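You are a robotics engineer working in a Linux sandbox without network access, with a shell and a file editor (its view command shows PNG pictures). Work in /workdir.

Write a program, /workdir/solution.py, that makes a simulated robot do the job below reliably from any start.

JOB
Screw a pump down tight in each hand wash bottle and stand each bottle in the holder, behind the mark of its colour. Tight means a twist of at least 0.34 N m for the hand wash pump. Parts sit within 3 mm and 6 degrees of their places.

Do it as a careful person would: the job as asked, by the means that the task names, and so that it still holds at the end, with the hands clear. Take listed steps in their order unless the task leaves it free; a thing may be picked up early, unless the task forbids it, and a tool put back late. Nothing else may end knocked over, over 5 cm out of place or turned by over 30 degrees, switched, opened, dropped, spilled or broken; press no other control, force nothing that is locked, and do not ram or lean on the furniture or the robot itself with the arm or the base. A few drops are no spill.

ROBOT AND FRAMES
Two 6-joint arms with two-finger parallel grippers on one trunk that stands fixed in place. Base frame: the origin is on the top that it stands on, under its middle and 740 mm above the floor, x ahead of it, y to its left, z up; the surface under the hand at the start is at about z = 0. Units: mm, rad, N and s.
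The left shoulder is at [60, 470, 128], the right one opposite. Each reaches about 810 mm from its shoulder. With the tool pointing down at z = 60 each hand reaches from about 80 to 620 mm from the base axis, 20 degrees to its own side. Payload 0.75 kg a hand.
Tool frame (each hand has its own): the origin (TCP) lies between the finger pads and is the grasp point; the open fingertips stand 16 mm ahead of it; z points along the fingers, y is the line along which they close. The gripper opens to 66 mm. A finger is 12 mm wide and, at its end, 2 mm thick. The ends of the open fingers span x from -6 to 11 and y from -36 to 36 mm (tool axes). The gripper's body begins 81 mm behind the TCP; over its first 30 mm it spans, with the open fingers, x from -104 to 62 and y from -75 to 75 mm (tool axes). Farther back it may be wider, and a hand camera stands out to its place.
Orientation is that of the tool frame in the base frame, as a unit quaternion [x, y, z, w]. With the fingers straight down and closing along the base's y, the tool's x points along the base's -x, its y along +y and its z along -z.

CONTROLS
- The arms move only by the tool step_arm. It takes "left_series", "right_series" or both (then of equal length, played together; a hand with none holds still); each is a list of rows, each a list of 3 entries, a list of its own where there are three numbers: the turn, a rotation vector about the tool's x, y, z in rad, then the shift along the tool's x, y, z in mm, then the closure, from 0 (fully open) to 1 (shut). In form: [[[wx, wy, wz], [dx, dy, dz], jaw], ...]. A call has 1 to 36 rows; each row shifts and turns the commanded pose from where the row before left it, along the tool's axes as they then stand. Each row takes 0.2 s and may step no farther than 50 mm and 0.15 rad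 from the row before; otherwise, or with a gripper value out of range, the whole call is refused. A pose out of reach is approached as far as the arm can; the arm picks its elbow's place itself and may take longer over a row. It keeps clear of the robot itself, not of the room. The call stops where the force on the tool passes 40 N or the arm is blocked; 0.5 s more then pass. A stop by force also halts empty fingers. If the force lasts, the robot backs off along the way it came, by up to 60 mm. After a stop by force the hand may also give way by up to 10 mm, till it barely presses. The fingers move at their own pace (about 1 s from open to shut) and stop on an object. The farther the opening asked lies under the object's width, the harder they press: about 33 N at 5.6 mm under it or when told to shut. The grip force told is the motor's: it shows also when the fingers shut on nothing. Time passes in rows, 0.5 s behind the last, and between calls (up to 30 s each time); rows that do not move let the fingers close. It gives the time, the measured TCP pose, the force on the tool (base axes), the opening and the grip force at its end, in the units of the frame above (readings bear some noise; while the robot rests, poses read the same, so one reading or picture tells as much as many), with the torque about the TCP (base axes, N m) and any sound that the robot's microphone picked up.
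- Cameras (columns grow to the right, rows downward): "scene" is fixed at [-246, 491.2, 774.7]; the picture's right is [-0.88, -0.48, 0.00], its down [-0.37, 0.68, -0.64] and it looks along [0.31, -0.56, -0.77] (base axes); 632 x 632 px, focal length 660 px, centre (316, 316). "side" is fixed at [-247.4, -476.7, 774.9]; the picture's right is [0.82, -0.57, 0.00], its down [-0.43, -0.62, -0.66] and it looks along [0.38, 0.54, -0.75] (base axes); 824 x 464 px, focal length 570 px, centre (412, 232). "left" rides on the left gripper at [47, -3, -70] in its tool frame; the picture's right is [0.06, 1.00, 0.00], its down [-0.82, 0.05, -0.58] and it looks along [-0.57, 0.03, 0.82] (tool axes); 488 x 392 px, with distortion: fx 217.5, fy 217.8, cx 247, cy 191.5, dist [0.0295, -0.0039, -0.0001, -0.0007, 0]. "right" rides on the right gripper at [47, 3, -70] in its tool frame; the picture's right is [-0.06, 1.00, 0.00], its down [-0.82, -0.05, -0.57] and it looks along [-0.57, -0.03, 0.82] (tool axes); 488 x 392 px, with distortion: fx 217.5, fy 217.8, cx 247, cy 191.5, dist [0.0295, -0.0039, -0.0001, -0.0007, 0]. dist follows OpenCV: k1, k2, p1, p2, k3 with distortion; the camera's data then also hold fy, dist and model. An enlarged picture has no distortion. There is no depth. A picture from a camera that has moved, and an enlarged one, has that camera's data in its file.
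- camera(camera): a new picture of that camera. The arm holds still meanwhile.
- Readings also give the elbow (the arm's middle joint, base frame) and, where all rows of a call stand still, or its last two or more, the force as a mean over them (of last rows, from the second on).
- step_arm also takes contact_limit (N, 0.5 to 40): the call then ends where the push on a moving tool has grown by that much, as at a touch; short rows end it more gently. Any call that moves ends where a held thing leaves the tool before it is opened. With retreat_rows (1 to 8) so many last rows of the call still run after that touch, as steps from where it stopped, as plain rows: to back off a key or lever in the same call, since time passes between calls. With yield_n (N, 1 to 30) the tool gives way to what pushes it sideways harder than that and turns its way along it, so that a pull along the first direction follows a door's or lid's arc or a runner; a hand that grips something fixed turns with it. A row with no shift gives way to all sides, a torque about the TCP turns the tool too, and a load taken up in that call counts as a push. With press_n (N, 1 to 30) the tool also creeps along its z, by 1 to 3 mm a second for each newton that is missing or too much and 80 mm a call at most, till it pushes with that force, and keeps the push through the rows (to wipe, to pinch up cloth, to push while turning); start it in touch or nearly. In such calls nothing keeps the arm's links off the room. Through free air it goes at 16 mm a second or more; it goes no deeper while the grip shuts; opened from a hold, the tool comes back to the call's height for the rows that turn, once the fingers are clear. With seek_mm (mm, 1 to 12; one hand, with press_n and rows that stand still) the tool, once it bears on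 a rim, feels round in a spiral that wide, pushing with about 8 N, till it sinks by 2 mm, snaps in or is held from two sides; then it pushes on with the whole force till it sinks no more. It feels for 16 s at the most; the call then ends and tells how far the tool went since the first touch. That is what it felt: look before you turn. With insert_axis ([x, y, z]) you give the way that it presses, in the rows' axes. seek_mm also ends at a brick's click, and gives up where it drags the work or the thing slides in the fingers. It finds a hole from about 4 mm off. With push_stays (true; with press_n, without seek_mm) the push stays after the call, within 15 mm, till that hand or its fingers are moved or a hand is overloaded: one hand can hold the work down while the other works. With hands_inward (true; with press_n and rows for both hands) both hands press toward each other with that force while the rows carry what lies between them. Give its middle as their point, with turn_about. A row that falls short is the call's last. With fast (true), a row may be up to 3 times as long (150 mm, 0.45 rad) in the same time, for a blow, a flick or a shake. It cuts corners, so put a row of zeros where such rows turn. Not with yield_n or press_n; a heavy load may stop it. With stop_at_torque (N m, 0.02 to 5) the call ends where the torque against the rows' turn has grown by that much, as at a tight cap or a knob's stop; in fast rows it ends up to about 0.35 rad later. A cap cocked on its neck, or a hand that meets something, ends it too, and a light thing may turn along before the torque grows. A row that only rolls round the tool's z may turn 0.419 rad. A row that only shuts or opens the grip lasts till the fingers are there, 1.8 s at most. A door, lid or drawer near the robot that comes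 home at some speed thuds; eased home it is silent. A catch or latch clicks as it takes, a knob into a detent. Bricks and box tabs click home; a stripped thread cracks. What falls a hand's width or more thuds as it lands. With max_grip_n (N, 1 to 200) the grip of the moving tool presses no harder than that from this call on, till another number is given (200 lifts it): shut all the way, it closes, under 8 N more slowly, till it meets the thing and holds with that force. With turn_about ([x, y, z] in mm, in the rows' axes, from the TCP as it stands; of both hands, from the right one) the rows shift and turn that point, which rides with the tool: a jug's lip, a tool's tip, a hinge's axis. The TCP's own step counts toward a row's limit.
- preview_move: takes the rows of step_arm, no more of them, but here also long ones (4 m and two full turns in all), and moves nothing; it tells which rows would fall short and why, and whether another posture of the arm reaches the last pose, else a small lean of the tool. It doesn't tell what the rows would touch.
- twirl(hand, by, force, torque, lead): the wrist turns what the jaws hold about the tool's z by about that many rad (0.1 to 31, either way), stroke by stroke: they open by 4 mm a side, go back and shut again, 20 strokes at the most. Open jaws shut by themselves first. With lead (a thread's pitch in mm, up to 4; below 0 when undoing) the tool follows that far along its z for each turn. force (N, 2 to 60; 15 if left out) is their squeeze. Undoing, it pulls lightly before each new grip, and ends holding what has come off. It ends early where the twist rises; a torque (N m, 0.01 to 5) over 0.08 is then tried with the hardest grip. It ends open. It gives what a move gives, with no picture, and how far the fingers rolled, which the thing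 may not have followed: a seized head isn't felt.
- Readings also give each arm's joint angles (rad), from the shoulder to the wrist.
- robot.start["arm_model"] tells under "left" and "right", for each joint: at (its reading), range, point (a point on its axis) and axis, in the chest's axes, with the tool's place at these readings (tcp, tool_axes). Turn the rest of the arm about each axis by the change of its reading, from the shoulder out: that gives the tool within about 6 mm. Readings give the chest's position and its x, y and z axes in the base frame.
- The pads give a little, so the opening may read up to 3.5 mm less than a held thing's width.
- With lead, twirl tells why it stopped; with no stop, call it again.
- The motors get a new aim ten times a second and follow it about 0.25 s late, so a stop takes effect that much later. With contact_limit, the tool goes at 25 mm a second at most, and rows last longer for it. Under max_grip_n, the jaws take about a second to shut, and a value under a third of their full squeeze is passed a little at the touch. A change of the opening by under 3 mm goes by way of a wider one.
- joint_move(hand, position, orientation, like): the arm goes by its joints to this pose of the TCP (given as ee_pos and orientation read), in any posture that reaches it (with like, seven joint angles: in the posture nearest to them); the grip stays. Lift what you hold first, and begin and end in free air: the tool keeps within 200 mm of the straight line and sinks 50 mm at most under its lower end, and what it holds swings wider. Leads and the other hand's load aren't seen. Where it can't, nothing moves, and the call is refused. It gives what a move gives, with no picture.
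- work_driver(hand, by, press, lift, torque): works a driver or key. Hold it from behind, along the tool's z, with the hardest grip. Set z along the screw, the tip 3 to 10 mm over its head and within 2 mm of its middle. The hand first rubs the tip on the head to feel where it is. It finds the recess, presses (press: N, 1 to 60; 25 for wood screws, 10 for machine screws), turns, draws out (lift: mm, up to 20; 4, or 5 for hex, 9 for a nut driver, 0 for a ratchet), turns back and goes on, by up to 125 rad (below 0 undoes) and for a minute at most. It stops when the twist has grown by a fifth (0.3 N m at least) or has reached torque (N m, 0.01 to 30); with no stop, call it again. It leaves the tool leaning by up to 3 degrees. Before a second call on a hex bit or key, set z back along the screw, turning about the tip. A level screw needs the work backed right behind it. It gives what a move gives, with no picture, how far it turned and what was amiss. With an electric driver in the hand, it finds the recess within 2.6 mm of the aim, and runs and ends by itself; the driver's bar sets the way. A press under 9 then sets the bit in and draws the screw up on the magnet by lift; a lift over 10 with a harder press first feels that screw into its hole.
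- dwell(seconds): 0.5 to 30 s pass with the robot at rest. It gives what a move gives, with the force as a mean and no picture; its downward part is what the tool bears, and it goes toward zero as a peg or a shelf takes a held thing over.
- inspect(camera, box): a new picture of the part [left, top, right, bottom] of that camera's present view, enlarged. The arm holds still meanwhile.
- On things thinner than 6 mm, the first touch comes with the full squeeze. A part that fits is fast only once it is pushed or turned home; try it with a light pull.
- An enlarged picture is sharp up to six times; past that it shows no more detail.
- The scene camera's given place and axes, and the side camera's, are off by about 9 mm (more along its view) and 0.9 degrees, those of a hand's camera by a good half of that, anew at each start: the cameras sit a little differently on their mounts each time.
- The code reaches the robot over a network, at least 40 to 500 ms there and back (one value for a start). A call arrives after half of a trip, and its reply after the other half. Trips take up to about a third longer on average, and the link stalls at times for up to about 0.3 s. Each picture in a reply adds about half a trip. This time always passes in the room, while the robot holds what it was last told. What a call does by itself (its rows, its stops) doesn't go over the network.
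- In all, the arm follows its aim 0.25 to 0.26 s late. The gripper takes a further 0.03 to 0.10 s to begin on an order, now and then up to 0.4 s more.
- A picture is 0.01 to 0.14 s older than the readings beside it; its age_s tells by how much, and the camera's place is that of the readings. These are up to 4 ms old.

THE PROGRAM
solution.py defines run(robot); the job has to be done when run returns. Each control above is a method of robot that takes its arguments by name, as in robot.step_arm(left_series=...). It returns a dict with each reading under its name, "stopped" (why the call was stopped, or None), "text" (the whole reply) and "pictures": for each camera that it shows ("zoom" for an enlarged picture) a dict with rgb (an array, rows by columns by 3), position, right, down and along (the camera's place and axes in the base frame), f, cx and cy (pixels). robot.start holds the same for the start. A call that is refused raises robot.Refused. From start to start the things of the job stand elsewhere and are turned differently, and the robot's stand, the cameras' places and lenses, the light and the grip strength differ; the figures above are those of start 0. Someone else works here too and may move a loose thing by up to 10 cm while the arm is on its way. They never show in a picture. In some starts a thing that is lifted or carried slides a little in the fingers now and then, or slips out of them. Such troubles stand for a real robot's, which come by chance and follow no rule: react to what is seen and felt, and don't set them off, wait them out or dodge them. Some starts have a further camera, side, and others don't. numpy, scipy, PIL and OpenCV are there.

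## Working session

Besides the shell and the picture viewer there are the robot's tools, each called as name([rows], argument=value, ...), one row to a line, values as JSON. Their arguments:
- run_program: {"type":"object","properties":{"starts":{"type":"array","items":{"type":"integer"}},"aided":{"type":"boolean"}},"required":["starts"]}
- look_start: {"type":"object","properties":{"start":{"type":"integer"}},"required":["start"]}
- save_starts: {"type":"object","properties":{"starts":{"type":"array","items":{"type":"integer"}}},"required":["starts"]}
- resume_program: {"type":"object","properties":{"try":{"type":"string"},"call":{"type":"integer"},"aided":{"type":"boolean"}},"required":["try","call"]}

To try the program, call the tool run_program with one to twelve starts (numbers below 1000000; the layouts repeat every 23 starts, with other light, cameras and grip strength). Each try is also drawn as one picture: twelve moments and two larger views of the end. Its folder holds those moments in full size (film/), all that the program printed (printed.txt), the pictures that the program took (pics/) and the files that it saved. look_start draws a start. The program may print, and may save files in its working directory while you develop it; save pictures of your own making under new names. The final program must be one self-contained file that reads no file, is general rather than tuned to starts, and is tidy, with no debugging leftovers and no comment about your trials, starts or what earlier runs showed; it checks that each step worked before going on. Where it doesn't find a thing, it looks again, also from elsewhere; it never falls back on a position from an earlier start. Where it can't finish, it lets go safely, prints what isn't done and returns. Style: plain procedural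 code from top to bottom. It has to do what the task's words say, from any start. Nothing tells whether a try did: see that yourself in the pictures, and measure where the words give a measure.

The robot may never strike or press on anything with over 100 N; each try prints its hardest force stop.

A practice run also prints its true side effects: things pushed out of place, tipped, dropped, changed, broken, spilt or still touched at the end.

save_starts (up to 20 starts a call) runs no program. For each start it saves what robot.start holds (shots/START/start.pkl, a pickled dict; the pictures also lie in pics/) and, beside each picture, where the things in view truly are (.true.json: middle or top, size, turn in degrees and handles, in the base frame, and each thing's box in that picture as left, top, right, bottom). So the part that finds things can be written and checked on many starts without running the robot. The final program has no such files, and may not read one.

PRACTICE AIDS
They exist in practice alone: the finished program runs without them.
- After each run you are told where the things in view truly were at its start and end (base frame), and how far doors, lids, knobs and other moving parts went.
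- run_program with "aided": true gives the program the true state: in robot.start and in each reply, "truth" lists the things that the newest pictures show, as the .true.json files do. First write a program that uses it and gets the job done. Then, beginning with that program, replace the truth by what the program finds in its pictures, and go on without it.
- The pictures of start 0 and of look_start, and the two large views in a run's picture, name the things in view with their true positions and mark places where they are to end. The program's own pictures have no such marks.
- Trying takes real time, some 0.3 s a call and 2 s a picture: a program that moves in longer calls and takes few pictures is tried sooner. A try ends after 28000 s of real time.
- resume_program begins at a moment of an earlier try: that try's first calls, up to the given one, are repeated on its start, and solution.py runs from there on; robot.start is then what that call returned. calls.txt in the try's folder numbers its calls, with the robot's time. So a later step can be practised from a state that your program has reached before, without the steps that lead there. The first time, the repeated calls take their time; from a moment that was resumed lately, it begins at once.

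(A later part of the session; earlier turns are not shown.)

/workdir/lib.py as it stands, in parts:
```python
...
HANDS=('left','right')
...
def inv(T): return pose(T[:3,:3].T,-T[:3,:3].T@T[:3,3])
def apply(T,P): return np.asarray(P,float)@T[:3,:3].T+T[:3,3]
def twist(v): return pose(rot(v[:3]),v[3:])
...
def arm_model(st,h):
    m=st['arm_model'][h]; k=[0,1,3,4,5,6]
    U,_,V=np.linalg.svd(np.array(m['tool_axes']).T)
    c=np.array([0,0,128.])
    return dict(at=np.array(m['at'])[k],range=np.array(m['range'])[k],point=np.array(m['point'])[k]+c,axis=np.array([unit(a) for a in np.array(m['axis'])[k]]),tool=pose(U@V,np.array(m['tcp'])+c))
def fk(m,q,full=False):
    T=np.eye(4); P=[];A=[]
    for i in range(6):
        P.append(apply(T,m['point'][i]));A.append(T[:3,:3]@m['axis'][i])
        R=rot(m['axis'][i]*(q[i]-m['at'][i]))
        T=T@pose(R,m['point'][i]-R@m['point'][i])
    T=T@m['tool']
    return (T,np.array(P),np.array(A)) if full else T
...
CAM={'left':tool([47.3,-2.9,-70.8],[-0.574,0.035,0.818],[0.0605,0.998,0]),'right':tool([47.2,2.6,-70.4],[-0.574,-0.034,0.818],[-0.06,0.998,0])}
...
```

```bash
kill -- -$(cat /tmp/bash_jobs.1000/f4e4e93bda37/pid); cd /workdir; cat >> lib.py <<'E'
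def bfk(m,Q):
    Q=np.atleast_2d(Q); n=len(Q); R=np.tile(np.eye(3),(n,1,1)); t=np.zeros((n,3)); P=np.zeros((n,6,3)); A=np.zeros((n,6,3))
    for i in range(6):
        a=m['axis'][i]; K=np.cross(np.eye(3),a); d=(Q[:,i]-m['at'][i])[:,None,None]
        P[:,i]=R@m['point'][i]+t; A[:,i]=R@a
        R=R@(np.eye(3)+np.sin(d)*K+(1-np.cos(d))*(K@K)); t=P[:,i]-R@m['point'][i]
    T=np.tile(np.eye(4),(n,1,1)); T[:,:3,:3]=R; T[:,:3,3]=t
    return T@m['tool'],P,A
E
cat > em.py <<'E'
from vis import *
from scipy.optimize import least_squares
def grav(m,q):
    T,P,A=fk(m,q,True); g=np.array([0,0,-9.81e-3])
    M=[(1,0.79,P[1]+0.7*(P[2]-P[1])),(2,0.6,P[2]+0.35*(P[4]-P[2])),(3,0.32,P[2]+0.83*(P[4]-P[2])),(4,0.085,apply(T,[0,0,-150])),(5,0.7,apply(T,[-10,0,-105]))]
    return np.array([sum(mm*np.cross(r-P[i],g)@A[i] for k,mm,r in M if k>=i) for i in range(6)])
def run(feat,verbose=True):
  tot=[]
  for st in(10,17,1,8):
    am,out=pickle.load(open(f'pnp{st}.pkl','rb'))
    for h in HANDS:
        m=arm_model({'arm_model':am},h); D=[d for d in out if d['h']==h]
        tau=np.array([grav(m,d['q']) for d in D]); L=np.array([np.linalg.cholesky(np.linalg.inv(np.linalg.inv(d['A'])*0.5**2+np.diag([.001]*3+[.3]*3)**2)).T for d in D])
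        Q=np.array([d['q'] for d in D]); S=np.array([np.sign(d['qc']-d['qp']) for d in D]); Ti=np.array([inv(d['T']) for d in D]); H=np.array([d['H'] for d in D])
        def err(v):
            q=Q+v[6:12]
            if 'c' in feat: q=q+v[15:21]*tau
            if 'b' in feat: q=q+v[21:27]*S
            if 's' in feat: q=q+v[27:33]*np.tanh(tau/0.05)
            if 'g' in feat: q=q+v[33:39]*(Q-[1.2,0.3,1.3,0,1.4,0])
            E=Ti@np.linalg.inv(bfk(m,q)[0]@CAM[h]@twist(v[:6]))@H@twist([0,0,v[12],v[13],v[14],0])
            return np.c_[Rot.from_matrix(E[:,:3,:3]).as_rotvec(),E[:,:3,3]]
        sig=np.r_[[.02]*3,[8]*3,[.05]*6,.005,.4,.4,[.05]*24]
        def f(v): return np.r_[np.einsum('nij,nj->ni',L,err(v)).ravel(),v/sig]
        sol=least_squares(f,np.zeros(39),x_scale=sig,max_nfev=10)
        sol=least_squares(f,sol.x,loss='cauchy',f_scale=2,x_scale=sig,max_nfev=40)
        v=sol.x; E=err(v)*[57,57,57,1,1,1]
        tot.append(sol.cost)
        if verbose:
            print(st,h,'cost %.0f'%sol.cost,'med',np.median(np.abs(E),0),'mount',v[:6]*[57,57,57,1,1,1],'off',v[6:12]*1e3)
            for k,nm in enumerate('cbsg'):
                if nm in feat: print('      ',nm,v[15+6*k:21+6*k]*1e3)
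  print(feat,np.round(tot),flush=True)
if __name__=='__main__':
    run('');run('c');run('cb',False);run('cs',False);run('cg',False);run('cbsg')
E
time python3 em.py
```

```text
10 left cost 208 med [0.71 0.17 0.07 0.28 0.31 0.37] mount [-0.08 -0.23 -0.08  0.49 -2.9  -4.86] off [  1.23   7.07   7.69 -31.97   5.47  -8.06]
10 right cost 213 med [1.02 0.17 0.1  0.23 0.36 0.56] mount [-0.25  0.07 -0.16  2.65  1.58  4.33] off [ -4.08  -3.54   7.77 -16.33   9.87 -14.58]
17 left cost 194 med [0.39 0.15 0.09 0.29 0.46 0.58] mount [-0.1  -0.    0.29 -0.99  0.55 -1.89] off [  6.11  -2.11   3.64 -28.99   2.83 -25.34]
17 right cost 159 med [0.42 0.13 0.1  0.27 0.41 0.45] mount [-0.3   0.06 -0.06  4.62 -0.34 -5.31] off [  2.88  -3.14   5.9  -10.14 -10.88  -1.04]
1 left cost 187 med [0.49 0.24 0.08 0.25 0.33 0.54] mount [ 0.32 -0.46 -0.01  3.31  3.03 -5.6 ] off [-17.16  -3.7    3.78  41.19  -0.86 -37.11]
1 right cost 346 med [0.45 0.32 0.16 0.51 0.6  0.75] mount [-0.77 -0.16  0.46 -1.89  4.75 -9.55] off [-25.59 -10.79   3.52  75.3    5.21  68.52]
8 left cost 172 med [0.36 0.14 0.08 0.34 0.37 0.41] mount [ 0.04  0.06 -0.19  4.59 -2.44  5.78] off [ -0.45  -1.83   5.68  10.57 -15.33  13.46]
8 right cost 129 med [0.5  0.14 0.05 0.22 0.29 0.47] mount [-0.59 -0.34  0.21 -2.37  2.38  2.03] off [-9.45  1.44  1.31 16.5   7.75 41.7 ]
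 [208. 213. 194. 159. 187. 346. 172. 129.]
10 left cost 204 med [0.76 0.15 0.06 0.25 0.38 0.35] mount [-0.09 -0.23 -0.07  0.46 -3.06 -4.79] off [  0.35   3.66  22.87 -31.17   5.25  -8.75]
       c [  0.     0.18  -3.38   1.89  -0.34 -23.09]
10 right cost 212 med [1.01 0.18 0.1  0.29 0.35 0.58] mount [-0.23  0.07 -0.17  2.66  1.68  4.28] off [ -4.12  -1.92   9.47 -16.2   10.   -14.61]
       c [-0.   -0.16 -0.56 -0.41 -1.27 17.06]
17 left cost 184 med [0.35 0.18 0.09 0.3  0.41 0.52] mount [-0.12 -0.02  0.28 -0.99  0.23 -1.29] off [  5.15  -1.34  13.12 -27.4    4.59 -25.6 ]
       c [-0.   -0.24 -2.93  5.95  3.62 24.04]
17 right cost 158 med [0.37 0.13 0.09 0.26 0.37 0.42] mount [-0.3   0.05 -0.06  4.64 -0.32 -5.33] off [  2.85  -1.76   7.77 -10.04 -10.42  -0.78]
       c [-0.   -0.11 -0.76  0.24 -0.85 17.41]
1 left cost 180 med [0.47 0.17 0.07 0.25 0.39 0.49] mount [ 0.35 -0.49 -0.03  3.49  3.22 -5.71] off [-16.91  -9.13  -7.09  40.7   -1.65 -37.69]
       c [ 0.    0.59  3.76  1.87 -2.4  34.07]
1 right cost 338 med [0.53 0.33 0.11 0.56 0.5  0.68] mount [-0.78 -0.17  0.46 -1.91  4.82 -9.73] off [-25.03 -10.54 -17.31  75.1    3.94  71.18]
       c [ -0.     0.1    5.46  -3.55  -0.35 -61.01]
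8 left cost 166 med [0.4  0.16 0.08 0.4  0.4  0.47] mount [ 0.03  0.07 -0.19  4.53 -2.57  6.01] off [ -0.53  -1.74   1.97  10.93 -15.02  13.75]
       c [ -0.    -0.07   0.94   3.19   3.37 -34.45]
8 right cost 123 med [0.45 0.14 0.05 0.24 0.28 0.46] mount [-0.56 -0.34  0.22 -2.37  2.47  2.03] off [-10.09  -0.89   6.22  16.73   8.09  42.23]
       c [ 0.    0.27 -1.11  2.46  1.42 37.3 ]
c [204. 212. 184. 158. 180. 338. 166. 123.]
cb [201. 208. 183. 156. 178. 328. 157. 123.]
cs [202. 212. 182. 157. 179. 330. 164. 122.]
cg [197. 206. 179. 150. 175. 325. 159. 120.]
10 left cost 192 med [0.72 0.15 0.05 0.29 0.3  0.3 ] mount [-0.12 -0.24 -0.07  0.41 -3.66 -4.03] off [ -0.52   5.97   9.74 -30.93   5.93  -9.32]
       c [-0.   -1.79 -1.19 -1.3   1.46  4.64]
       b [-0.18 -0.08  0.5   0.58 -0.04  0.06]
       s [-0.    5.97  9.74  0.12 -0.86 -1.22]
       g [ 6.16 14.19 -1.37 -3.35 -2.06  0.39]
10 right cost 204 med [0.97 0.17 0.08 0.19 0.31 0.58] mount [-0.24  0.07 -0.16  2.61  2.35  3.25] off [ -3.5   -2.93   9.09 -15.92   7.81 -14.85]
       c [ 0.    0.8  -2.84 -3.87  6.38 -0.12]
       b [-0.22  0.    0.17  0.08  0.03  0.68]
       s [ 0.   -2.93  9.09  0.45 -0.03  0.35]
       g [-5.54 -8.26 -2.36 -0.87  2.82  0.23]
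17 left cost 174 med [0.35 0.2  0.1  0.25 0.38 0.46] mount [-0.08  0.01  0.31 -1.11  0.4  -1.17] off [  4.71   0.74  11.19 -26.96   3.59 -26.18]
       c [ 0.   -0.93 -4.45 18.17 -8.15 -3.38]
       b [-0.17  0.13  0.45  0.04  0.21  0.04]
       s [-0.    0.74 11.19 -1.67  1.05  1.18]
       g [ 2.1  -1.48 -4.56  4.6  -4.87  0.39]
17 right cost 148 med [0.39 0.13 0.09 0.26 0.38 0.34] mount [-0.28  0.03 -0.08  4.71 -0.22 -5.29] off [  2.95  11.93   3.3  -10.3  -11.35  -0.43]
       c [-0.   -4.08  0.26  2.48 -5.07  4.09]
       b [ 0.06  0.38  0.08 -0.41 -0.33  0.47]
       s [-0.   11.93  3.3  -0.46  0.32  0.31]
       g [ 1.04 19.97 -2.11  1.74 -1.42  0.27]
1 left cost 174 med [0.42 0.2  0.07 0.22 0.3  0.47] mount [ 0.39 -0.48 -0.02  3.49  2.82 -4.99] off [-16.75  -6.96  -3.58  40.58  -0.81 -37.56]
       c [  0.     0.95   3.91  -1.04  -8.63 -13.93]
       b [-0.08  0.27  0.21 -0.11  0.09 -0.41]
       s [ 0.   -6.96 -3.58 -0.4   0.52  1.33]
       g [ 4.37 -1.25  1.01 -1.86 -2.2  -0.63]
1 right cost 311 med [0.45 0.26 0.08 0.5  0.5  0.52] mount [-0.85 -0.12  0.51 -2.2   3.99 -9.18] off [-27.13   8.09 -20.97  75.13   4.28  71.69]
       c [-0.   -5.02 14.92 -5.38  1.43 -1.98]
       b [ 0.06 -0.19  0.83 -0.3   0.56  1.23]
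       s [  0.     8.09 -20.97   0.6   -2.14  -3.97]
       g [ 3.15 25.69 -6.02 -3.24 -3.72 -1.25]
8 left cost 151 med [0.42 0.15 0.07 0.27 0.34 0.39] mount [ 0.04  0.07 -0.19  4.39 -3.15  6.98] off [ -1.26  -6.85   3.56  10.9  -13.08  14.13]
       c [-0.    1.24 -0.15  5.05 -1.8  16.65]
       b [ 0.08  0.14  0.79 -0.67  0.45  1.03]
       s [-0.   -6.85  3.56 -0.09  0.9  -2.91]
       g [ 4.53 -5.22  0.81  1.01 -0.08  0.1 ]
8 right cost 118 med [0.43 0.14 0.06 0.21 0.33 0.35] mount [-0.55 -0.35  0.2  -2.36  2.88  1.39] off [-9.51  8.    1.2  16.68  5.8  41.38]
       c [-0.   -2.17  0.47  1.9   1.62  3.99]
       b [ 0.01  0.44  0.4  -0.13  0.06 -0.08]
       s [ 0.    8.    1.2   0.43 -0.57  2.05]
       g [-3.93 11.2  -2.84  1.3  -0.75  0.32]
cbsg [192. 204. 174. 148. 174. 311. 151. 118.]
real	1m0.354s
user	0m59.714s
sys	0m0.261s
```

```bash
cd /workdir; cat > t.py <<'E'
from em import *
for st in(10,17,1,8):
    am,out=pickle.load(open(f'pnp{st}.pkl','rb'))
    for h in HANDS:
        m=arm_model({'arm_model':am},h); D=[d for d in out if d['h']==h]
        tau=np.array([grav(m,d['q']) for d in D]); E=np.array([d['q']-d['qc'] for d in D])*1e3; dq=np.array([d['qc']-d['qp'] for d in D]); S=np.sign(dq)
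        s=f'{st} {h} '
        for j in range(6):
            ok=np.abs(dq[:,j])>0.06
            X=np.c_[np.ones(len(D)),S[:,j]][ok]; c=np.linalg.lstsq(X,E[ok,j],rcond=None)[0]; s+=f' | {c[0]:5.1f} {c[1]:5.1f} r{np.std(E[ok,j]-X@c):.1f}'
        print(s)
        for j in(1,2,4):
            ok=np.abs(dq[:,j])>0.06
            X=np.c_[np.ones(len(D)),tau[:,j],S[:,j],S[:,j]*np.abs(tau[:,j])][ok]; c=np.linalg.lstsq(X,E[ok,j],rcond=None)[0]; print('      ',j,c,'r%.1f'%np.std(E[ok,j]-X@c),'tau',tau[:,j].min().round(1),tau[:,j].max().round(1))
# nominal kinematics
for s in range(4):
    st=pickle.load(open(f'shots/{s}/start.pkl','rb'))
    for h in HANDS:
        m=arm_model(st,h); T,P,A=fk(m,np.zeros(6),True); print(h,P.ravel(),A.ravel().round(2),T[:3].ravel())
E
python3 t.py
```

```text
10 left  |  -0.3  -3.2 r3.3 |  16.4  -8.3 r4.6 |   7.8  -8.5 r5.7 |  -0.7  -2.6 r4.8 |  -0.4  -1.7 r4.1 |  -1.5  -6.6 r4.8
       1 [ 5.83  2.12  0.53 -1.89] r3.0 tau 2.9 9.0
       2 [-12.29   5.52  19.12  -7.58] r5.7 tau 3.2 3.9
       4 [-0.02 15.   -3.12 24.51] r3.8 tau -0.2 0.3
10 right  |  -0.8  -4.1 r1.9 |  20.7 -10.5 r4.2 |   5.7  -7.7 r4.6 |   0.1  -3.9 r3.5 |   2.1  -1.6 r3.5 |  -0.5  -5.6 r4.0
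       1 [-2.59  3.38 -7.74 -0.71] r2.5 tau 4.4 9.4
       2 [-30.34   9.78  22.31  -8.14] r4.5 tau 3.4 3.8
       4 [  1.71   0.04  -0.42 -10.36] r3.3 tau -0.2 0.3
17 left  |   0.8  -3.6 r2.7 |  14.5  -8.0 r3.8 |  11.3  -8.0 r5.4 |  -2.3  -3.9 r3.8 |  -2.5  -2.8 r4.1 |   1.0  -4.3 r3.0
       1 [ 0.69  2.29 -7.28 -0.57] r2.9 tau 3.2 8.5
       2 [-15.9    7.67  11.5   -5.44] r5.2 tau 3.0 3.9
       4 [-1.55 20.39 -1.82 -5.38] r3.5 tau -0.2 0.2
17 right  |  -1.7  -3.6 r2.0 |  17.1  -8.2 r4.1 |   9.9  -9.2 r4.6 |  -1.0  -4.1 r4.1 |  -0.3  -2.7 r4.9 |  -2.4  -4.8 r3.7
       1 [ 4.08  2.28  3.68 -2.13] r2.7 tau 4.1 9.2
       2 [-4.4   3.95 -6.11 -0.78] r4.5 tau 2.7 4.0
       4 [-0.95 15.57 -1.77 -2.91] r4.2 tau -0.5 0.3
1 left  |  -0.6  -5.2 r2.9 |  14.3  -7.6 r5.3 |   8.7  -8.7 r3.9 |   0.5  -3.9 r3.6 |  -1.2  -1.6 r2.8 |  -0.5  -6.3 r3.3
       1 [ 3.89  2.16 -1.34 -1.58] r2.6 tau 2.1 8.7
       2 [  8.76   0.03 -31.48   6.45] r3.7 tau 3.1 4.0
       4 [ -1.29  -1.84  -0.19 -13.94] r2.6 tau -0.3 0.3
1 right  |   1.2  -4.9 r1.8 |  17.9 -11.3 r4.7 |  11.1  -7.2 r6.2 |   0.2  -4.7 r3.9 |   1.2  -1.8 r3.8 |  -0.1  -5.9 r2.9
       1 [ 1.96  2.31 17.41 -3.81] r4.0 tau 6.6 9.7
       2 [ 15.57  -1.19 -22.43   4.04] r6.2 tau 3.6 3.9
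       4 [ 1.21  0.31 -2.11  2.23] r3.8 tau -0.0 0.3
8 left  |   1.0  -3.9 r3.0 |  15.3 -11.2 r9.8 |  13.6 -10.8 r20.3 |  -3.2  -4.5 r3.4 |  -1.7  -2.9 r12.2 |   1.7  -5.9 r4.4
       1 [ 7.15  1.34  2.05 -1.93] r9.3 tau 4.4 9.9
       2 [ 160.13  -39.73 -134.58   33.37] r19.6 tau 3.3 3.9
       4 [-3.08 39.72 -2.86  0.8 ] r11.5 tau -0.2 0.2
8 right  |  -1.5  -4.1 r3.2 |  10.9  -7.3 r5.4 |  11.0  -9.4 r4.6 |   0.1  -3.4 r2.9 |  -1.0  -3.6 r3.8 |  -1.0  -7.0 r4.2
       1 [ 4.34  1.82 -0.61 -1.85] r3.8 tau 1.4 8.8
       2 [ 11.64  -0.15 -16.89   2.09] r4.6 tau 2.4 3.8
       4 [-1.06  4.5  -2.05 -8.93] r3.6 tau -0.5 0.3
left [ 60.   470.    80.    60.   470.   128.   119.57 469.99 428.04 119.6  470.01 628.01 119.52 469.95 728.03 119.53 469.97 832.86] [ 0.  0. -1.  0.  1.  0.  0.  1.  0. -0.  0. -1.  0.  1. -0. -0.  0. -1.] [  1.     0.    -0.   119.45  -0.     1.    -0.   469.96   0.     0.     1.   927.78]
right [  60.   -470.     80.     60.   -470.    128.    119.5  -470.01  428.07  119.6  -469.99  628.11  119.59 -469.98  728.07  119.55 -469.96  832.79] [ 0.  0.  1. -0.  1.  0. -0.  1.  0.  0.  0.  1. -0.  1. -0.  0.  0.  1.] [   1.     -0.     -0.    119.48    0.      1.      0.   -469.96    0.     -0.      1.    927.81]
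left [ 60.   470.    80.    60.   470.   128.   119.52 469.99 428.02 119.55 469.98 628.02 119.56 470.01 728.05 119.57 470.07 832.78] [ 0.  0. -1.  0.  1.  0.  0.  1. -0. -0. -0. -1.  0.  1.  0. -0.  0. -1.] [  1.     0.    -0.   119.51  -0.     1.    -0.   470.02   0.     0.     1.   927.8 ]
right [  60.   -470.     80.     60.   -470.    128.    119.53 -469.99  428.07  119.63 -469.97  628.01  119.65 -469.98  728.05  119.7  -470.    832.78] [ 0.  0.  1. -0.  1.  0. -0.  1. -0.  0. -0.  1. -0.  1.  0.  0.  0.  1.] [   1.     -0.     -0.    119.62    0.      1.      0.   -470.02    0.     -0.      1.    927.8 ]
left [ 60.   470.    80.    60.   470.   128.   119.58 469.99 428.05 119.64 469.98 628.01 119.63 469.94 728.03 119.66 469.96 832.76] [ 0.  0. -1.  0.  1.  0.  0.  1. -0. -0.  0. -1.  0.  1.  0.  0.  0. -1.] [  1.     0.    -0.   119.59  -0.     1.     0.   469.93   0.    -0.     1.   927.77]
right [  60.   -470.     80.     60.   -470.    128.    119.5  -469.98  428.06  119.53 -470.05  628.05  119.54 -469.94  728.07  119.53 -469.96  832.79] [ 0.  0.  1. -0.  1.  0. -0.  1. -0.  0.  0.  1.  0.  1. -0. -0.  0.  1.] [   1.     -0.     -0.    119.44    0.      1.      0.   -470.03    0.     -0.      1.    927.81]
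left [ 60.   470.    80.    60.   470.   128.   119.57 470.   428.1  119.64 470.06 628.04 119.58 469.95 728.03 119.56 470.01 832.76] [ 0.  0. -1. -0.  1.  0. -0.  1.  0.  0.  0. -1. -0.  1. -0.  0.  0. -1.] [  1.     0.    -0.   119.43  -0.     1.    -0.   470.     0.     0.     1.   927.78]
right [  60.   -470.     80.     60.   -470.    128.    119.49 -470.    428.04  119.54 -470.03  628.09  119.55 -469.93  728.09  119.61 -470.    832.82] [ 0.  0.  1. -0.  1.  0. -0.  1.  0.  0.  0.  1. -0.  1. -0.  0.  0.  1.] [   1.     -0.     -0.    119.54    0.      1.     -0.   -469.94    0.      0.      1.    927.84]
```

```bash
mkdir -p /workdir/src; cd /workdir; cat > src/10_head.py <<'E'
"""Screws a pump into each hand wash bottle and stands each bottle in the holder.

Lengths are in mm and angles in rad. A pose is a 4 x 4 matrix in the base frame.
"""
import cv2
import numpy as np
from scipy.optimize import least_squares
from scipy.spatial.transform import Rotation

HANDS = ("left", "right")
OTHER = {"left": "right", "right": "left"}
COLOURS = ("blue", "purple")
UP = np.array([0.0, 0.0, 1.0])

# What the program knows: the robot, its last readings, each arm's state and the things found.
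S = {}


class Trouble(Exception):
    """A step did not work; the message says which."""


# ---------------------------------------------------------------- geometry

def unit(v):
    return np.asarray(v, float) / np.linalg.norm(v)


def rot(v):
    return cv2.Rodrigues(np.asarray(v, float))[0]


def pose(R, p):
    T = np.eye(4)
    T[:3, :3], T[:3, 3] = R, p
    return T


def inv(T):
    return pose(T[:3, :3].T, -T[:3, :3].T @ T[:3, 3])


def apply(T, P):
    return np.asarray(P, float) @ T[:3, :3].T + T[:3, 3]


def twist(v):
    """The pose that turns by the rotation vector v[:3] and shifts by v[3:]."""
    return pose(rot(v[:3]), v[3:])


def untwist(T):
    return np.r_[Rotation.from_matrix(T[:3, :3]).as_rotvec(), T[:3, 3]]


def frame(p, z, x):
    """The pose at p with its z along z and its x as near to x as may be."""
    z = unit(z)
    x = unit(np.asarray(x, float) - z * np.dot(x, z))
    return pose(np.c_[x, np.cross(z, x), z], p)


def flat(x, y, yaw=0.0, z=0.0):
    return pose(rot([0, 0, yaw]), [x, y, z])


def moved(T, shift):
    return pose(T[:3, :3], T[:3, 3] + shift)


def heading(angle):
    return np.array([np.cos(angle), np.sin(angle), 0.0])


def bearing(v):
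    return np.arctan2(v[1], v[0])


def wrap(angle):
    return (angle + np.pi) % (2 * np.pi) - np.pi


def lean(T):
    return np.arccos(np.clip(T[2, 2], -1, 1))


E
cat > src/20_kin.py <<'E'
# ---------------------------------------------------------------- the arms' kinematics

SHOULDER = {"left": np.array([60.0, 470.0, 128.0]), "right": np.array([60.0, -470.0, 128.0])}
SENSE = {"left": -1.0, "right": 1.0}
UPPER_ARM = np.array([59.55, 0.0, 300.0])
FOREARM, WRIST_TO_TCP = 300.0, 199.8
# The joints' ranges, less a margin; the wrist's bend also keeps off its singular zero.
LOW = np.array([-2.9, -1.7, 0.15, -2.95, 0.25, -2.98])
HIGH = np.array([2.9, 1.17, 3.0, 2.95, 2.15, 2.98])
OPEN = 66.0


def turns(axis, angles):
    R = np.zeros((len(angles), 3, 3))
    i, j = (axis + 1) % 3, (axis + 2) % 3
    R[:, axis, axis] = 1
    R[:, i, i] = R[:, j, j] = np.cos(angles)
    R[:, j, i] = np.sin(angles)
    R[:, i, j] = -np.sin(angles)
    return R


def chain(hand, Q):
    """Tool poses, elbows and wrists for rows of joint angles."""
    Q, s = np.atleast_2d(Q), SENSE[hand]
    R = turns(2, s * Q[:, 0]) @ turns(1, Q[:, 1])
    elbow = SHOULDER[hand] + R @ UPPER_ARM
    R = R @ turns(1, Q[:, 2])
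    wrist = elbow + FOREARM * R[:, :, 2]
    T = np.tile(np.eye(4), (len(Q), 1, 1))
    T[:, :3, :3] = R @ turns(2, s * Q[:, 3]) @ turns(1, Q[:, 4]) @ turns(2, s * Q[:, 5])
    T[:, :3, 3] = wrist + WRIST_TO_TCP * T[:, :3, 2]
    return T, elbow, wrist


def fk(hand, q):
    return chain(hand, q)[0][0]


def ik(hand, T):
    """Rows of joint angles (elbow up, wrist bent forward) for tool poses; NaN out of reach."""
    T, s = np.reshape(T, (-1, 4, 4)), SENSE[hand]
    w = T[:, :3, 3] - WRIST_TO_TCP * T[:, :3, 2] - SHOULDER[hand]
    d, upper = np.linalg.norm(w, axis=1), np.linalg.norm(UPPER_ARM)
    yaw, slope = np.arctan2(w[:, 1], w[:, 0]), np.arccos(w[:, 2] / d)
    with np.errstate(invalid="ignore"):
        q2 = slope - np.arccos((upper ** 2 + d ** 2 - FOREARM ** 2) / (2 * upper * d))
        fore = slope + np.arccos((FOREARM ** 2 + d ** 2 - upper ** 2) / (2 * FOREARM * d))
    q2 -= np.arctan2(UPPER_ARM[0], UPPER_ARM[2])
    M = turns(1, -fore) @ turns(2, -yaw) @ T[:, :3, :3]
    return np.c_[s * yaw, q2, fore - q2, s * np.arctan2(M[:, 1, 2], M[:, 0, 2]),
                 np.arccos(np.clip(M[:, 2, 2], -1, 1)), s * np.arctan2(M[:, 2, 1], -M[:, 2, 0])]


def slack(hand, Q):
    """How far each row of true joint angles is from its nearest limit; below 0 out of reach."""
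    Q = np.atleast_2d(Q) - S[hand]["offset"]
    return np.nan_to_num(np.minimum(Q - LOW, HIGH - Q).min(1), nan=-1.0)


def motor_angles(hand):
    """The joints as the motors read them, made finer by the TCP's reading."""
    now = S["now"]
    q = np.array(now[hand + "_joint angles"])[[0, 1, 3, 4, 5, 6]]
    P = chain(hand, q + np.r_[np.zeros((1, 6)), 1e-4 * np.eye(6)])[0][:, :3, 3]
    J = (P[1:] - P[0]).T / 1e-4
    return q + J.T @ np.linalg.solve(J @ J.T + 1e4 * np.eye(3), now[hand + "_ee_pos"] - P[0])


def angles(hand):
    return motor_angles(hand) + S[hand]["offset"]


def tool(hand):
    return fk(hand, angles(hand))


def width(hand):
    return S["now"][hand + "_grip_width"]


E
cat > src/30_move.py <<'E'
# ---------------------------------------------------------------- moving the soft joints

# How far each joint trails its command through friction.
FRICTION = np.array([4.0, 9.0, 8.5, 4.0, 2.5, 5.0]) * 1e-3


def sag(hand, Q):
    """How far the shoulder and the elbow come to rest below their commands."""
    T, elbow, wrist = chain(hand, Q)
    out = np.c_[np.cos(SENSE[hand] * Q[:, 0]), np.sin(SENSE[hand] * Q[:, 0])]
    e, w, t = (((P - SHOULDER[hand])[:, :2] * out).sum(1) for P in (elbow, wrist, T[:, :3, 3]))
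    forearm = 1.25 * (w - e) + 0.38 * (t - w)
    drop = np.zeros_like(Q)
    drop[:, 1] = 2.4e-5 * (2.25 * e + forearm)
    drop[:, 2] = 2.6e-5 * forearm
    return drop


def rest_command(hand):
    """The command under which the arm would rest where it is now."""
    q = motor_angles(hand)
    return q - sag(hand, q[None])[0]


def step(hand, rows, **options):
    S["now"] = S["robot"].step_arm(**{hand + "_series": rows}, **options)
    return S["now"]["stopped"]


def follow(hand, Q, **options):
    """Runs through rows of true joint angles, one in 0.2 s. Returns why it stopped, or None."""
    arm = S[hand]
    Q = np.atleast_2d(Q) - arm["offset"]
    last, commands = motor_angles(hand), [arm["command"]]
    for q, drop in zip(Q, sag(hand, Q)):
        arm["drag"] = np.clip(arm["drag"] + 4 * (q - last), -FRICTION, FRICTION)
        commands.append(q - drop + arm["drag"])
        last = q
    T = chain(hand, np.array(commands))[0]
    rows = []
    for a, b in zip(T, T[1:]):
        d = untwist(inv(a) @ b)
        n = int(max(np.linalg.norm(d[:3]) / 0.145, np.linalg.norm(d[3:]) / 49)) + 1
        for k in range(n):
            shift = rot(-d[:3] * k / n) @ d[3:] / n
            rows.append([(d[:3] / n).tolist(), shift.tolist(), arm["jaw"]])
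    for i in range(0, len(rows), 36):
        stopped = step(hand, rows[i:i + 36], **options)
        if stopped:
            arm["command"], arm["drag"] = rest_command(hand), np.zeros(6)
            return stopped
    arm["command"] = commands[-1] + arm["trust"] * (motor_angles(hand) - last)
    return None


def paced(hand, Q, speed):
    """Rows along a path of joint angles, at speed mm a row, with a soft start and stop."""
    Q = np.array(Q)
    T = chain(hand, Q)[0]
    length = np.maximum(np.linalg.norm(np.diff(T[:, :3, 3], axis=0), axis=1),
                        260 * np.abs(np.diff(Q, axis=0)).max(1))
    along = np.r_[0, np.cumsum(length + 1e-9)]
    n = int(np.ceil(along[-1] / speed)) + 3
    k = np.arange(n)
    s = np.cumsum(np.minimum(1, np.minimum((k + 1) / 2.5, ((n - k) / 4) ** 1.5)))
    return np.array([np.interp(s / s[-1] * along[-1], along, column) for column in Q.T]).T


def line(hand, A, B):
    """Joint angles along the straight line from one tool pose to another."""
    d = untwist(inv(A) @ B)
    n = int(max(np.linalg.norm(d[:3]) / 0.06, np.linalg.norm(d[3:]) / 10)) + 2
    return ik(hand, [A @ twist(d * t) for t in np.linspace(0, 1, n)])


E
cat > build.sh <<'E'
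#!/bin/bash
# build.sh [extra]: core.py = src/*.py; solution.py = core + extra
cd /workdir; cat src/*.py > core.py
if [ -n "$1" ]; then cat core.py "$@" > solution.py; else cp core.py solution.py; fi
python3 -m py_compile solution.py
E
chmod +x build.sh
cat > x1.py <<'E'
np.set_printoptions(precision=1,suppress=True,linewidth=170)
def run(robot):
    S['robot']=robot; S['now']=robot.start
    for h in HANDS:
        S[h]=dict(offset=np.zeros(6),jaw=0.0,drag=np.zeros(6),trust=0.3); S[h]['command']=rest_command(h)
    h='left'; rng=np.random.default_rng(0)
    follow(h,paced(h,line(h,tool(h),frame([250,300,300],-UP,[-1,0,0])),30))
    log=[]
    for trust in (0.0,0.3,0.6,1.0):
      S[h]['trust']=trust; E=[]
      for i in range(8):
        T=frame([rng.uniform(80,220),rng.uniform(60,300),rng.uniform(150,230)],-UP,heading(np.pi+rng.uniform(-1,1)))
        q=ik(h,T)[0]
        follow(h,paced(h,[angles(h),q],30))
        e=[]
        for k in range(5):
            e.append(np.linalg.norm(tool(h)[:3,3]-T[:3,3])); 
            if trust==0.3: print('   ',k,(angles(h)-q)*1e3,tool(h)[:3,3]-T[:3,3],S[h]['drag']*1e3)
            if k<4: follow(h,[q,q])
        E.append(e)
      print(trust,np.array(E).T, np.mean(E,0))
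    for i in range(6):
        step(h,[[[0,0,0],[0,0,0],0]]*3); print(angles(h)*1e3)
E
./build.sh x1.py
```

```text
(no output)
```

run_program(starts=[17], aided=true)

```text
start 17: the program ran to its end; ended at 233 s after 167 calls; force stops 0; side effects: none; picture: runs/010_start17/film.png
truly, at the start (base frame, mm): bottle holder middle [213.0, 28.0, 14.0], turned -81.0 degrees; hand wash bottle middle [34.0, -206.0, 56.0], turned 93.0 degrees; hand wash bottle middle [92.0, 151.0, 56.0], turned -130.0 degrees; hand wash pump middle [227.0, 336.0, 11.0], turned -100.0 degrees; hand wash pump middle [306.0, -244.0, 11.0], turned -87.0 degrees; hand wash leaflet middle [473.0, 41.0, 133.0], turned -94.0 degrees
truly, at the end (base frame, mm): bottle holder middle [213.0, 28.0, 14.0], turned -81.0 degrees; hand wash bottle middle [34.0, -206.0, 56.0], turned 93.0 degrees; hand wash bottle middle [92.0, 151.0, 56.0], turned -130.0 degrees; hand wash pump middle [227.0, 336.0, 11.0], turned -100.0 degrees; hand wash pump middle [306.0, -244.0, 11.0], turned -87.0 degrees; hand wash leaflet middle [473.0, 41.0, 133.0], turned -94.0 degrees
-1.4  5.3 -3.5 -0.5] [-1.2 -1.1  0.7] [ 4.  -4.8 -4.4  4.  -2.1 -2.8]
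    2 [ 0.9  0.1 -2.1 -5.3  3.4 -2.5] [0.8 0.3 0.6] [-2.1  1.2  1.2 -4.   2.5 -0.7]
    3 [ 0.4  0.1  4.1 -0.7 -2.8 -2.5] [ 0.   0.3 -1.3] [-4.   0.7  8.5  4.  -2.5  5. ]
    4 [-6.1 -0.1  2.4  6.7  2.3 -0.5] [-0.2  1.  -0.7] [-4.   0.3 -8.1  4.   2.5  5. ]
    0 [-1.1  1.7 -0.5 -4.6  0.8 -3.4] [ 1.3  0.4 -0.6] [-4.   9.  -8.5 -4.  -2.5 -5. ]
    1 [-1.2  2.5 -1.9 -1.7 -5.6  1.6] [ 1.4 -1.3 -0.5] [ 0.4  2.  -6.5  4.  -2.5  5. ]
    2 [-0.7  1.7 -1.5  0.6  0.1  1.6] [ 0.3 -0.3 -0.3] [ 4.  -8.   1.1  4.   2.5 -1.3]
    3 [-0.5 -1.6  4.6  0.7 -0.9  1.6] [-0.3  0.9 -0.7] [ 4.  -9.   7.   1.8  2.2 -5. ]
    4 [-0.4 -2.6 -1.3 -0.3  5.9 -5.4] [-0.1  1.   1.5] [ 4.  -2.5 -8.5 -0.9  2.5 -5. ]
    0 [ 4.7  0.4 -0.5 -2.1  1.   3.8] [-0.7 -0.2  0.1] [-4.  -9.   8.5  0.2 -2.5 -5. ]
    1 [ 4.5  0.1 -0.2 -2.2  1.4  3.8] [-0.7 -0.   0. ] [-4.  -9.   8.5  4.  -2.5 -5. ]
    2 [ 4.7 -0.4  0.6 -2.1  1.   3.8] [-0.8  0.1 -0.1] [-4.  -9.   8.5  4.  -2.5 -5. ]
    3 [ 3.8 -3.4  2.7  1.1 -5.9  3.8] [-0.9 -0.7  0. ] [-4.  -7.4  6.2  4.  -2.5 -5. ]
    4 [-0.6  6.   2.2  1.6  3.8 -1.2] [-0.6  1.  -2.1] [-4.   6.3 -4.4 -0.4  2.5 -5. ]
    0 [-1.6  2.  -6.4 -3.1  4.6 -5. ] [ 1.4 -0.6  1.1] [ 4.   9.  -8.5 -4.  -2.5  5. ]
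    1 [-1.5  2.4  0.7  1.9 -2.5  4. ] [ 0.3 -0.3 -1.1] [ 4.   0.8  8.5  4.  -2.5  5. ]
    2 [-1.3 -4.8  3.5 -2.  -2.9 -3. ] [0.8 0.7 0.8] [ 4.  -8.8  5.8 -3.7  2.5 -5. ]
    3 [-1.2 -2.3  1.4  2.1 -0.8 -3. ] [-0.   0.3  0.4] [ 4.   9.  -8.3  4.   2.5  5. ]
    4 [-0.6  2.  -3.2 -1.6  2.8  1. ] [ 0.6 -0.3  0.2] [ 4.   9.  -8.5 -4.   2.5  5. ]
0.3 [[1.1 1.5 2.4 0.7 1.4 1.5 0.7 1.8]
 [1.4 0.9 1.7 1.  1.8 2.  0.7 1.2]
 [0.9 1.  1.6 0.9 1.1 0.5 0.8 1.3]
 [2.  1.2 0.9 1.3 1.3 1.2 1.1 0.5]
 [0.9 0.7 1.3 0.6 1.2 1.8 2.3 0.7]] [1.4 1.3 1.  1.2 1.2]
0.6 [[0.9 1.7 2.6 1.5 1.1 1.1 2.2 1.7]
 [0.9 0.9 1.7 2.5 1.5 0.8 1.6 2.6]
 [0.7 2.1 0.8 2.1 1.2 0.9 1.4 1.9]
 [0.2 2.2 0.8 2.6 1.2 2.7 1.2 1.2]
 [0.7 0.4 0.8 1.5 3.1 1.9 0.5 1.4]] [1.6 1.6 1.4 1.5 1.3]
1.0 [[1.9 4.1 1.3 2.7 1.7 1.  1.5 3.8]
 [3.7 1.5 0.8 2.9 2.  1.3 1.7 1.9]
 [2.6 0.5 1.9 1.9 2.1 1.7 1.7 1.4]
 [3.2 0.7 1.8 1.9 2.  1.1 1.3 1.6]
 [4.2 0.7 1.1 2.2 3.9 1.1 2.2 1.8]] [2.3 2.  1.7 1.7 2.1]
[1411.9  -12.8 1604.5    2.  1545.8  864. ]
[1411.9  -13.2 1605.4    1.9 1545.3  864. ]
[1411.7  -13.8 1606.     1.8 1544.9  864. ]
[1411.6  -13.8 1606.2    1.8 1545.1  864. ]
[1411.4  -14.  1606.8    1.7 1544.9  864. ]
[1411.4  -14.1 1607.     1.6 1545.1  864. ]
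```

```bash
cd /workdir; cat $(ls -d runs/* | tail -1)/printed.txt | head -48
```

```text
0.0 [[1.8 1.5 1.9 1.  2.1 1.  0.5 0.3]
 [1.8 1.1 2.  2.  1.5 1.4 0.5 0.2]
 [0.6 0.7 1.  1.2 1.  2.  0.3 0.2]
 [1.  0.2 1.1 0.5 0.6 1.3 0.9 0.2]
 [1.  0.9 0.8 1.2 1.4 0.9 0.8 0.3]] [1.2 1.3 0.9 0.7 0.9]
    0 [-2.5  0.  -0.3 -1.6 -2.2  2.6] [ 1.  -0.3  0.1] [ 4.  -9.   8.5  0.4 -2.5  5. ]
    1 [-0.9 -0.1  1.2  3.1  5.2 -3.4] [-0.6  1.2 -0.3] [ 4.  -9.   8.5  4.   2.5 -5. ]
    2 [-0.4 -4.1  1.1 -2.6 -3.1 -5.4] [0.6 0.  0.6] [ 4.  -8.7  3.7 -4.  -2.5  5. ]
    3 [-0.5  6.9  1.   2.3  3.1  2.6] [-0.4  0.4 -1.9] [ 4.   7.6 -0.8  4.   2.5  5. ]
    4 [ 0.1 -3.2  0.7 -2.9 -0.   2.6] [0.5 0.5 0.6] [ 4.  -9.  -4.6 -4.  -2.5 -5. ]
    0 [ 2.1 -0.6 -0.3  4.9 -1.2 -1.3] [-1.2 -0.8  0.2] [-4.  -9.  -8.5  4.   2.5 -5. ]
    1 [-0.9 -1.9 -1.5  0.8  0.7 -1.3] [0.  0.  0.9] [-4.  -6.4 -7.2 -4.   2.5  0.2]
    2 [-1.2  3.7 -1.2 -2.5  0.4 -1.3] [ 0.9 -0.2 -0.4] [-0.5  1.2 -1.1 -4.  -0.2  5. ]
    3 [ 1.2  0.8 -2.7  0.8 -1.8  0.7] [ 0.  -1.   0.6] [ 4.  -9.   3.9  4.  -1.8  5. ]
    4 [-3.2 -3.5  2.9  1.5 -2.  -1.3] [ 0.2  0.6 -0.1] [-0.7 -9.   8.5  0.7  2.5  2.2]
    0 [-3.5  1.5  3.7 -2.4 -1.   1.4] [ 1.5  1.  -1.6] [ 4.   9.  -8.5 -4.  -2.5  5. ]
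    1 [0.6 3.1 0.2 5.2 0.9 1.4] [-1.2 -0.3 -1.1] [ 4.   2.9 -8.5  4.   1.5 -0.4]
    2 [ 0.5  1.8 -5.3  0.2  0.2 -1.6] [ 0.2 -1.3  1. ] [ 1.6 -9.  -8.5 -4.  -2.1 -5. ]
    3 [ 1.  -0.5 -1.7 -2.5 -1.3 -3.6] [ 0.3 -0.5  0.7] [-0.3 -9.   8.5 -4.  -2.5  1.6]
    4 [ 1.1 -0.1  2.   3.5  0.3 -3.6] [-1.2  0.2 -0.5] [-4.  -7.1  8.5  4.   2.5  5. ]
    0 [ 1.6 -2.9  2.8 -4.7 -6.1  3. ] [ 0.7 -0.2 -0.2] [-4.  -9.   8.5 -4.  -2.5  5. ]
    1 [ 1.3 -1.   2.4 -0.   0.7  3. ] [-0.5  0.6 -0.5] [-4.   2.7 -2.6  4.   2.5 -5. ]
    2 [ 1.4  8.8 -5.1  0.1  4.3  3. ] [-0.  -0.8 -0.4] [-4.   6.6 -8.5  4.  -0.1 -5. ]
    3 [ 1.3 -1.9 -1.9  3.   1.9  3. ] [-0.8 -0.3  1. ] [-4.  -9.   8.5  3.6 -2.5 -5. ]
    4 [-2.2 -2.1 -0.1  0.5 -0.   1. ] [0.3 0.2 0.5] [-4.  -1.4  8.5 -4.  -2.5 -5. ]
    0 [-2.7 -1.1 -1.  -3.8  1.1 -0.5] [1.3 0.3 0.5] [ 4.  -9.  -8.5 -4.   2.5 -5. ]
    1 [ 1.5 -1.5 -1.4  5.3 -3.5 -0.5] [-1.2 -1.1  0.7] [ 4.  -4.8 -4.4  4.  -2.1 -2.8]
    2 [ 0.9  0.1 -2.1 -5.3  3.4 -2.5] [0.8 0.3 0.6] [-2.1  1.2  1.2 -4.   2.5 -0.7]
    3 [ 0.4  0.1  4.1 -0.7 -2.8 -2.5] [ 0.   0.3 -1.3] [-4.   0.7  8.5  4.  -2.5  5. ]
    4 [-6.1 -0.1  2.4  6.7  2.3 -0.5] [-0.2  1.  -0.7] [-4.   0.3 -8.1  4.   2.5  5. ]
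    0 [-1.1  1.7 -0.5 -4.6  0.8 -3.4] [ 1.3  0.4 -0.6] [-4.   9.  -8.5 -4.  -2.5 -5. ]
    1 [-1.2  2.5 -1.9 -1.7 -5.6  1.6] [ 1.4 -1.3 -0.5] [ 0.4  2.  -6.5  4.  -2.5  5. ]
    2 [-0.7  1.7 -1.5  0.6  0.1  1.6] [ 0.3 -0.3 -0.3] [ 4.  -8.   1.1  4.   2.5 -1.3]
    3 [-0.5 -1.6  4.6  0.7 -0.9  1.6] [-0.3  0.9 -0.7] [ 4.  -9.   7.   1.8  2.2 -5. ]
    4 [-0.4 -2.6 -1.3 -0.3  5.9 -5.4] [-0.1  1.   1.5] [ 4.  -2.5 -8.5 -0.9  2.5 -5. ]
    0 [ 4.7  0.4 -0.5 -2.1  1.   3.8] [-0.7 -0.2  0.1] [-4.  -9.   8.5  0.2 -2.5 -5. ]
    1 [ 4.5  0.1 -0.2 -2.2  1.4  3.8] [-0.7 -0.   0. ] [-4.  -9.   8.5  4.  -2.5 -5. ]
    2 [ 4.7 -0.4  0.6 -2.1  1.   3.8] [-0.8  0.1 -0.1] [-4.  -9.   8.5  4.  -2.5 -5. ]
    3 [ 3.8 -3.4  2.7  1.1 -5.9  3.8] [-0.9 -0.7  0. ] [-4.  -7.4  6.2  4.  -2.5 -5. ]
    4 [-0.6  6.   2.2  1.6  3.8 -1.2] [-0.6  1.  -2.1] [-4.   6.3 -4.4 -0.4  2.5 -5. ]
    0 [-1.6  2.  -6.4 -3.1  4.6 -5. ] [ 1.4 -0.6  1.1] [ 4.   9.  -8.5 -4.  -2.5  5. ]
    1 [-1.5  2.4  0.7  1.9 -2.5  4. ] [ 0.3 -0.3 -1.1] [ 4.   0.8  8.5  4.  -2.5  5. ]
    2 [-1.3 -4.8  3.5 -2.  -2.9 -3. ] [0.8 0.7 0.8] [ 4.  -8.8  5.8 -3.7  2.5 -5. ]
    3 [-1.2 -2.3  1.4  2.1 -0.8 -3. ] [-0.   0.3  0.4] [ 4.   9.  -8.3  4.   2.5  5. ]
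    4 [-0.6  2.  -3.2 -1.6  2.8  1. ] [ 0.6 -0.3  0.2] [ 4.   9.  -8.5 -4.   2.5  5. ]
0.3 [[1.1 1.5 2.4 0.7 1.4 1.5 0.7 1.8]
 [1.4 0.9 1.7 1.  1.8 2.  0.7 1.2]
 [0.9 1.  1.6 0.9 1.1 0.5 0.8 1.3]
```

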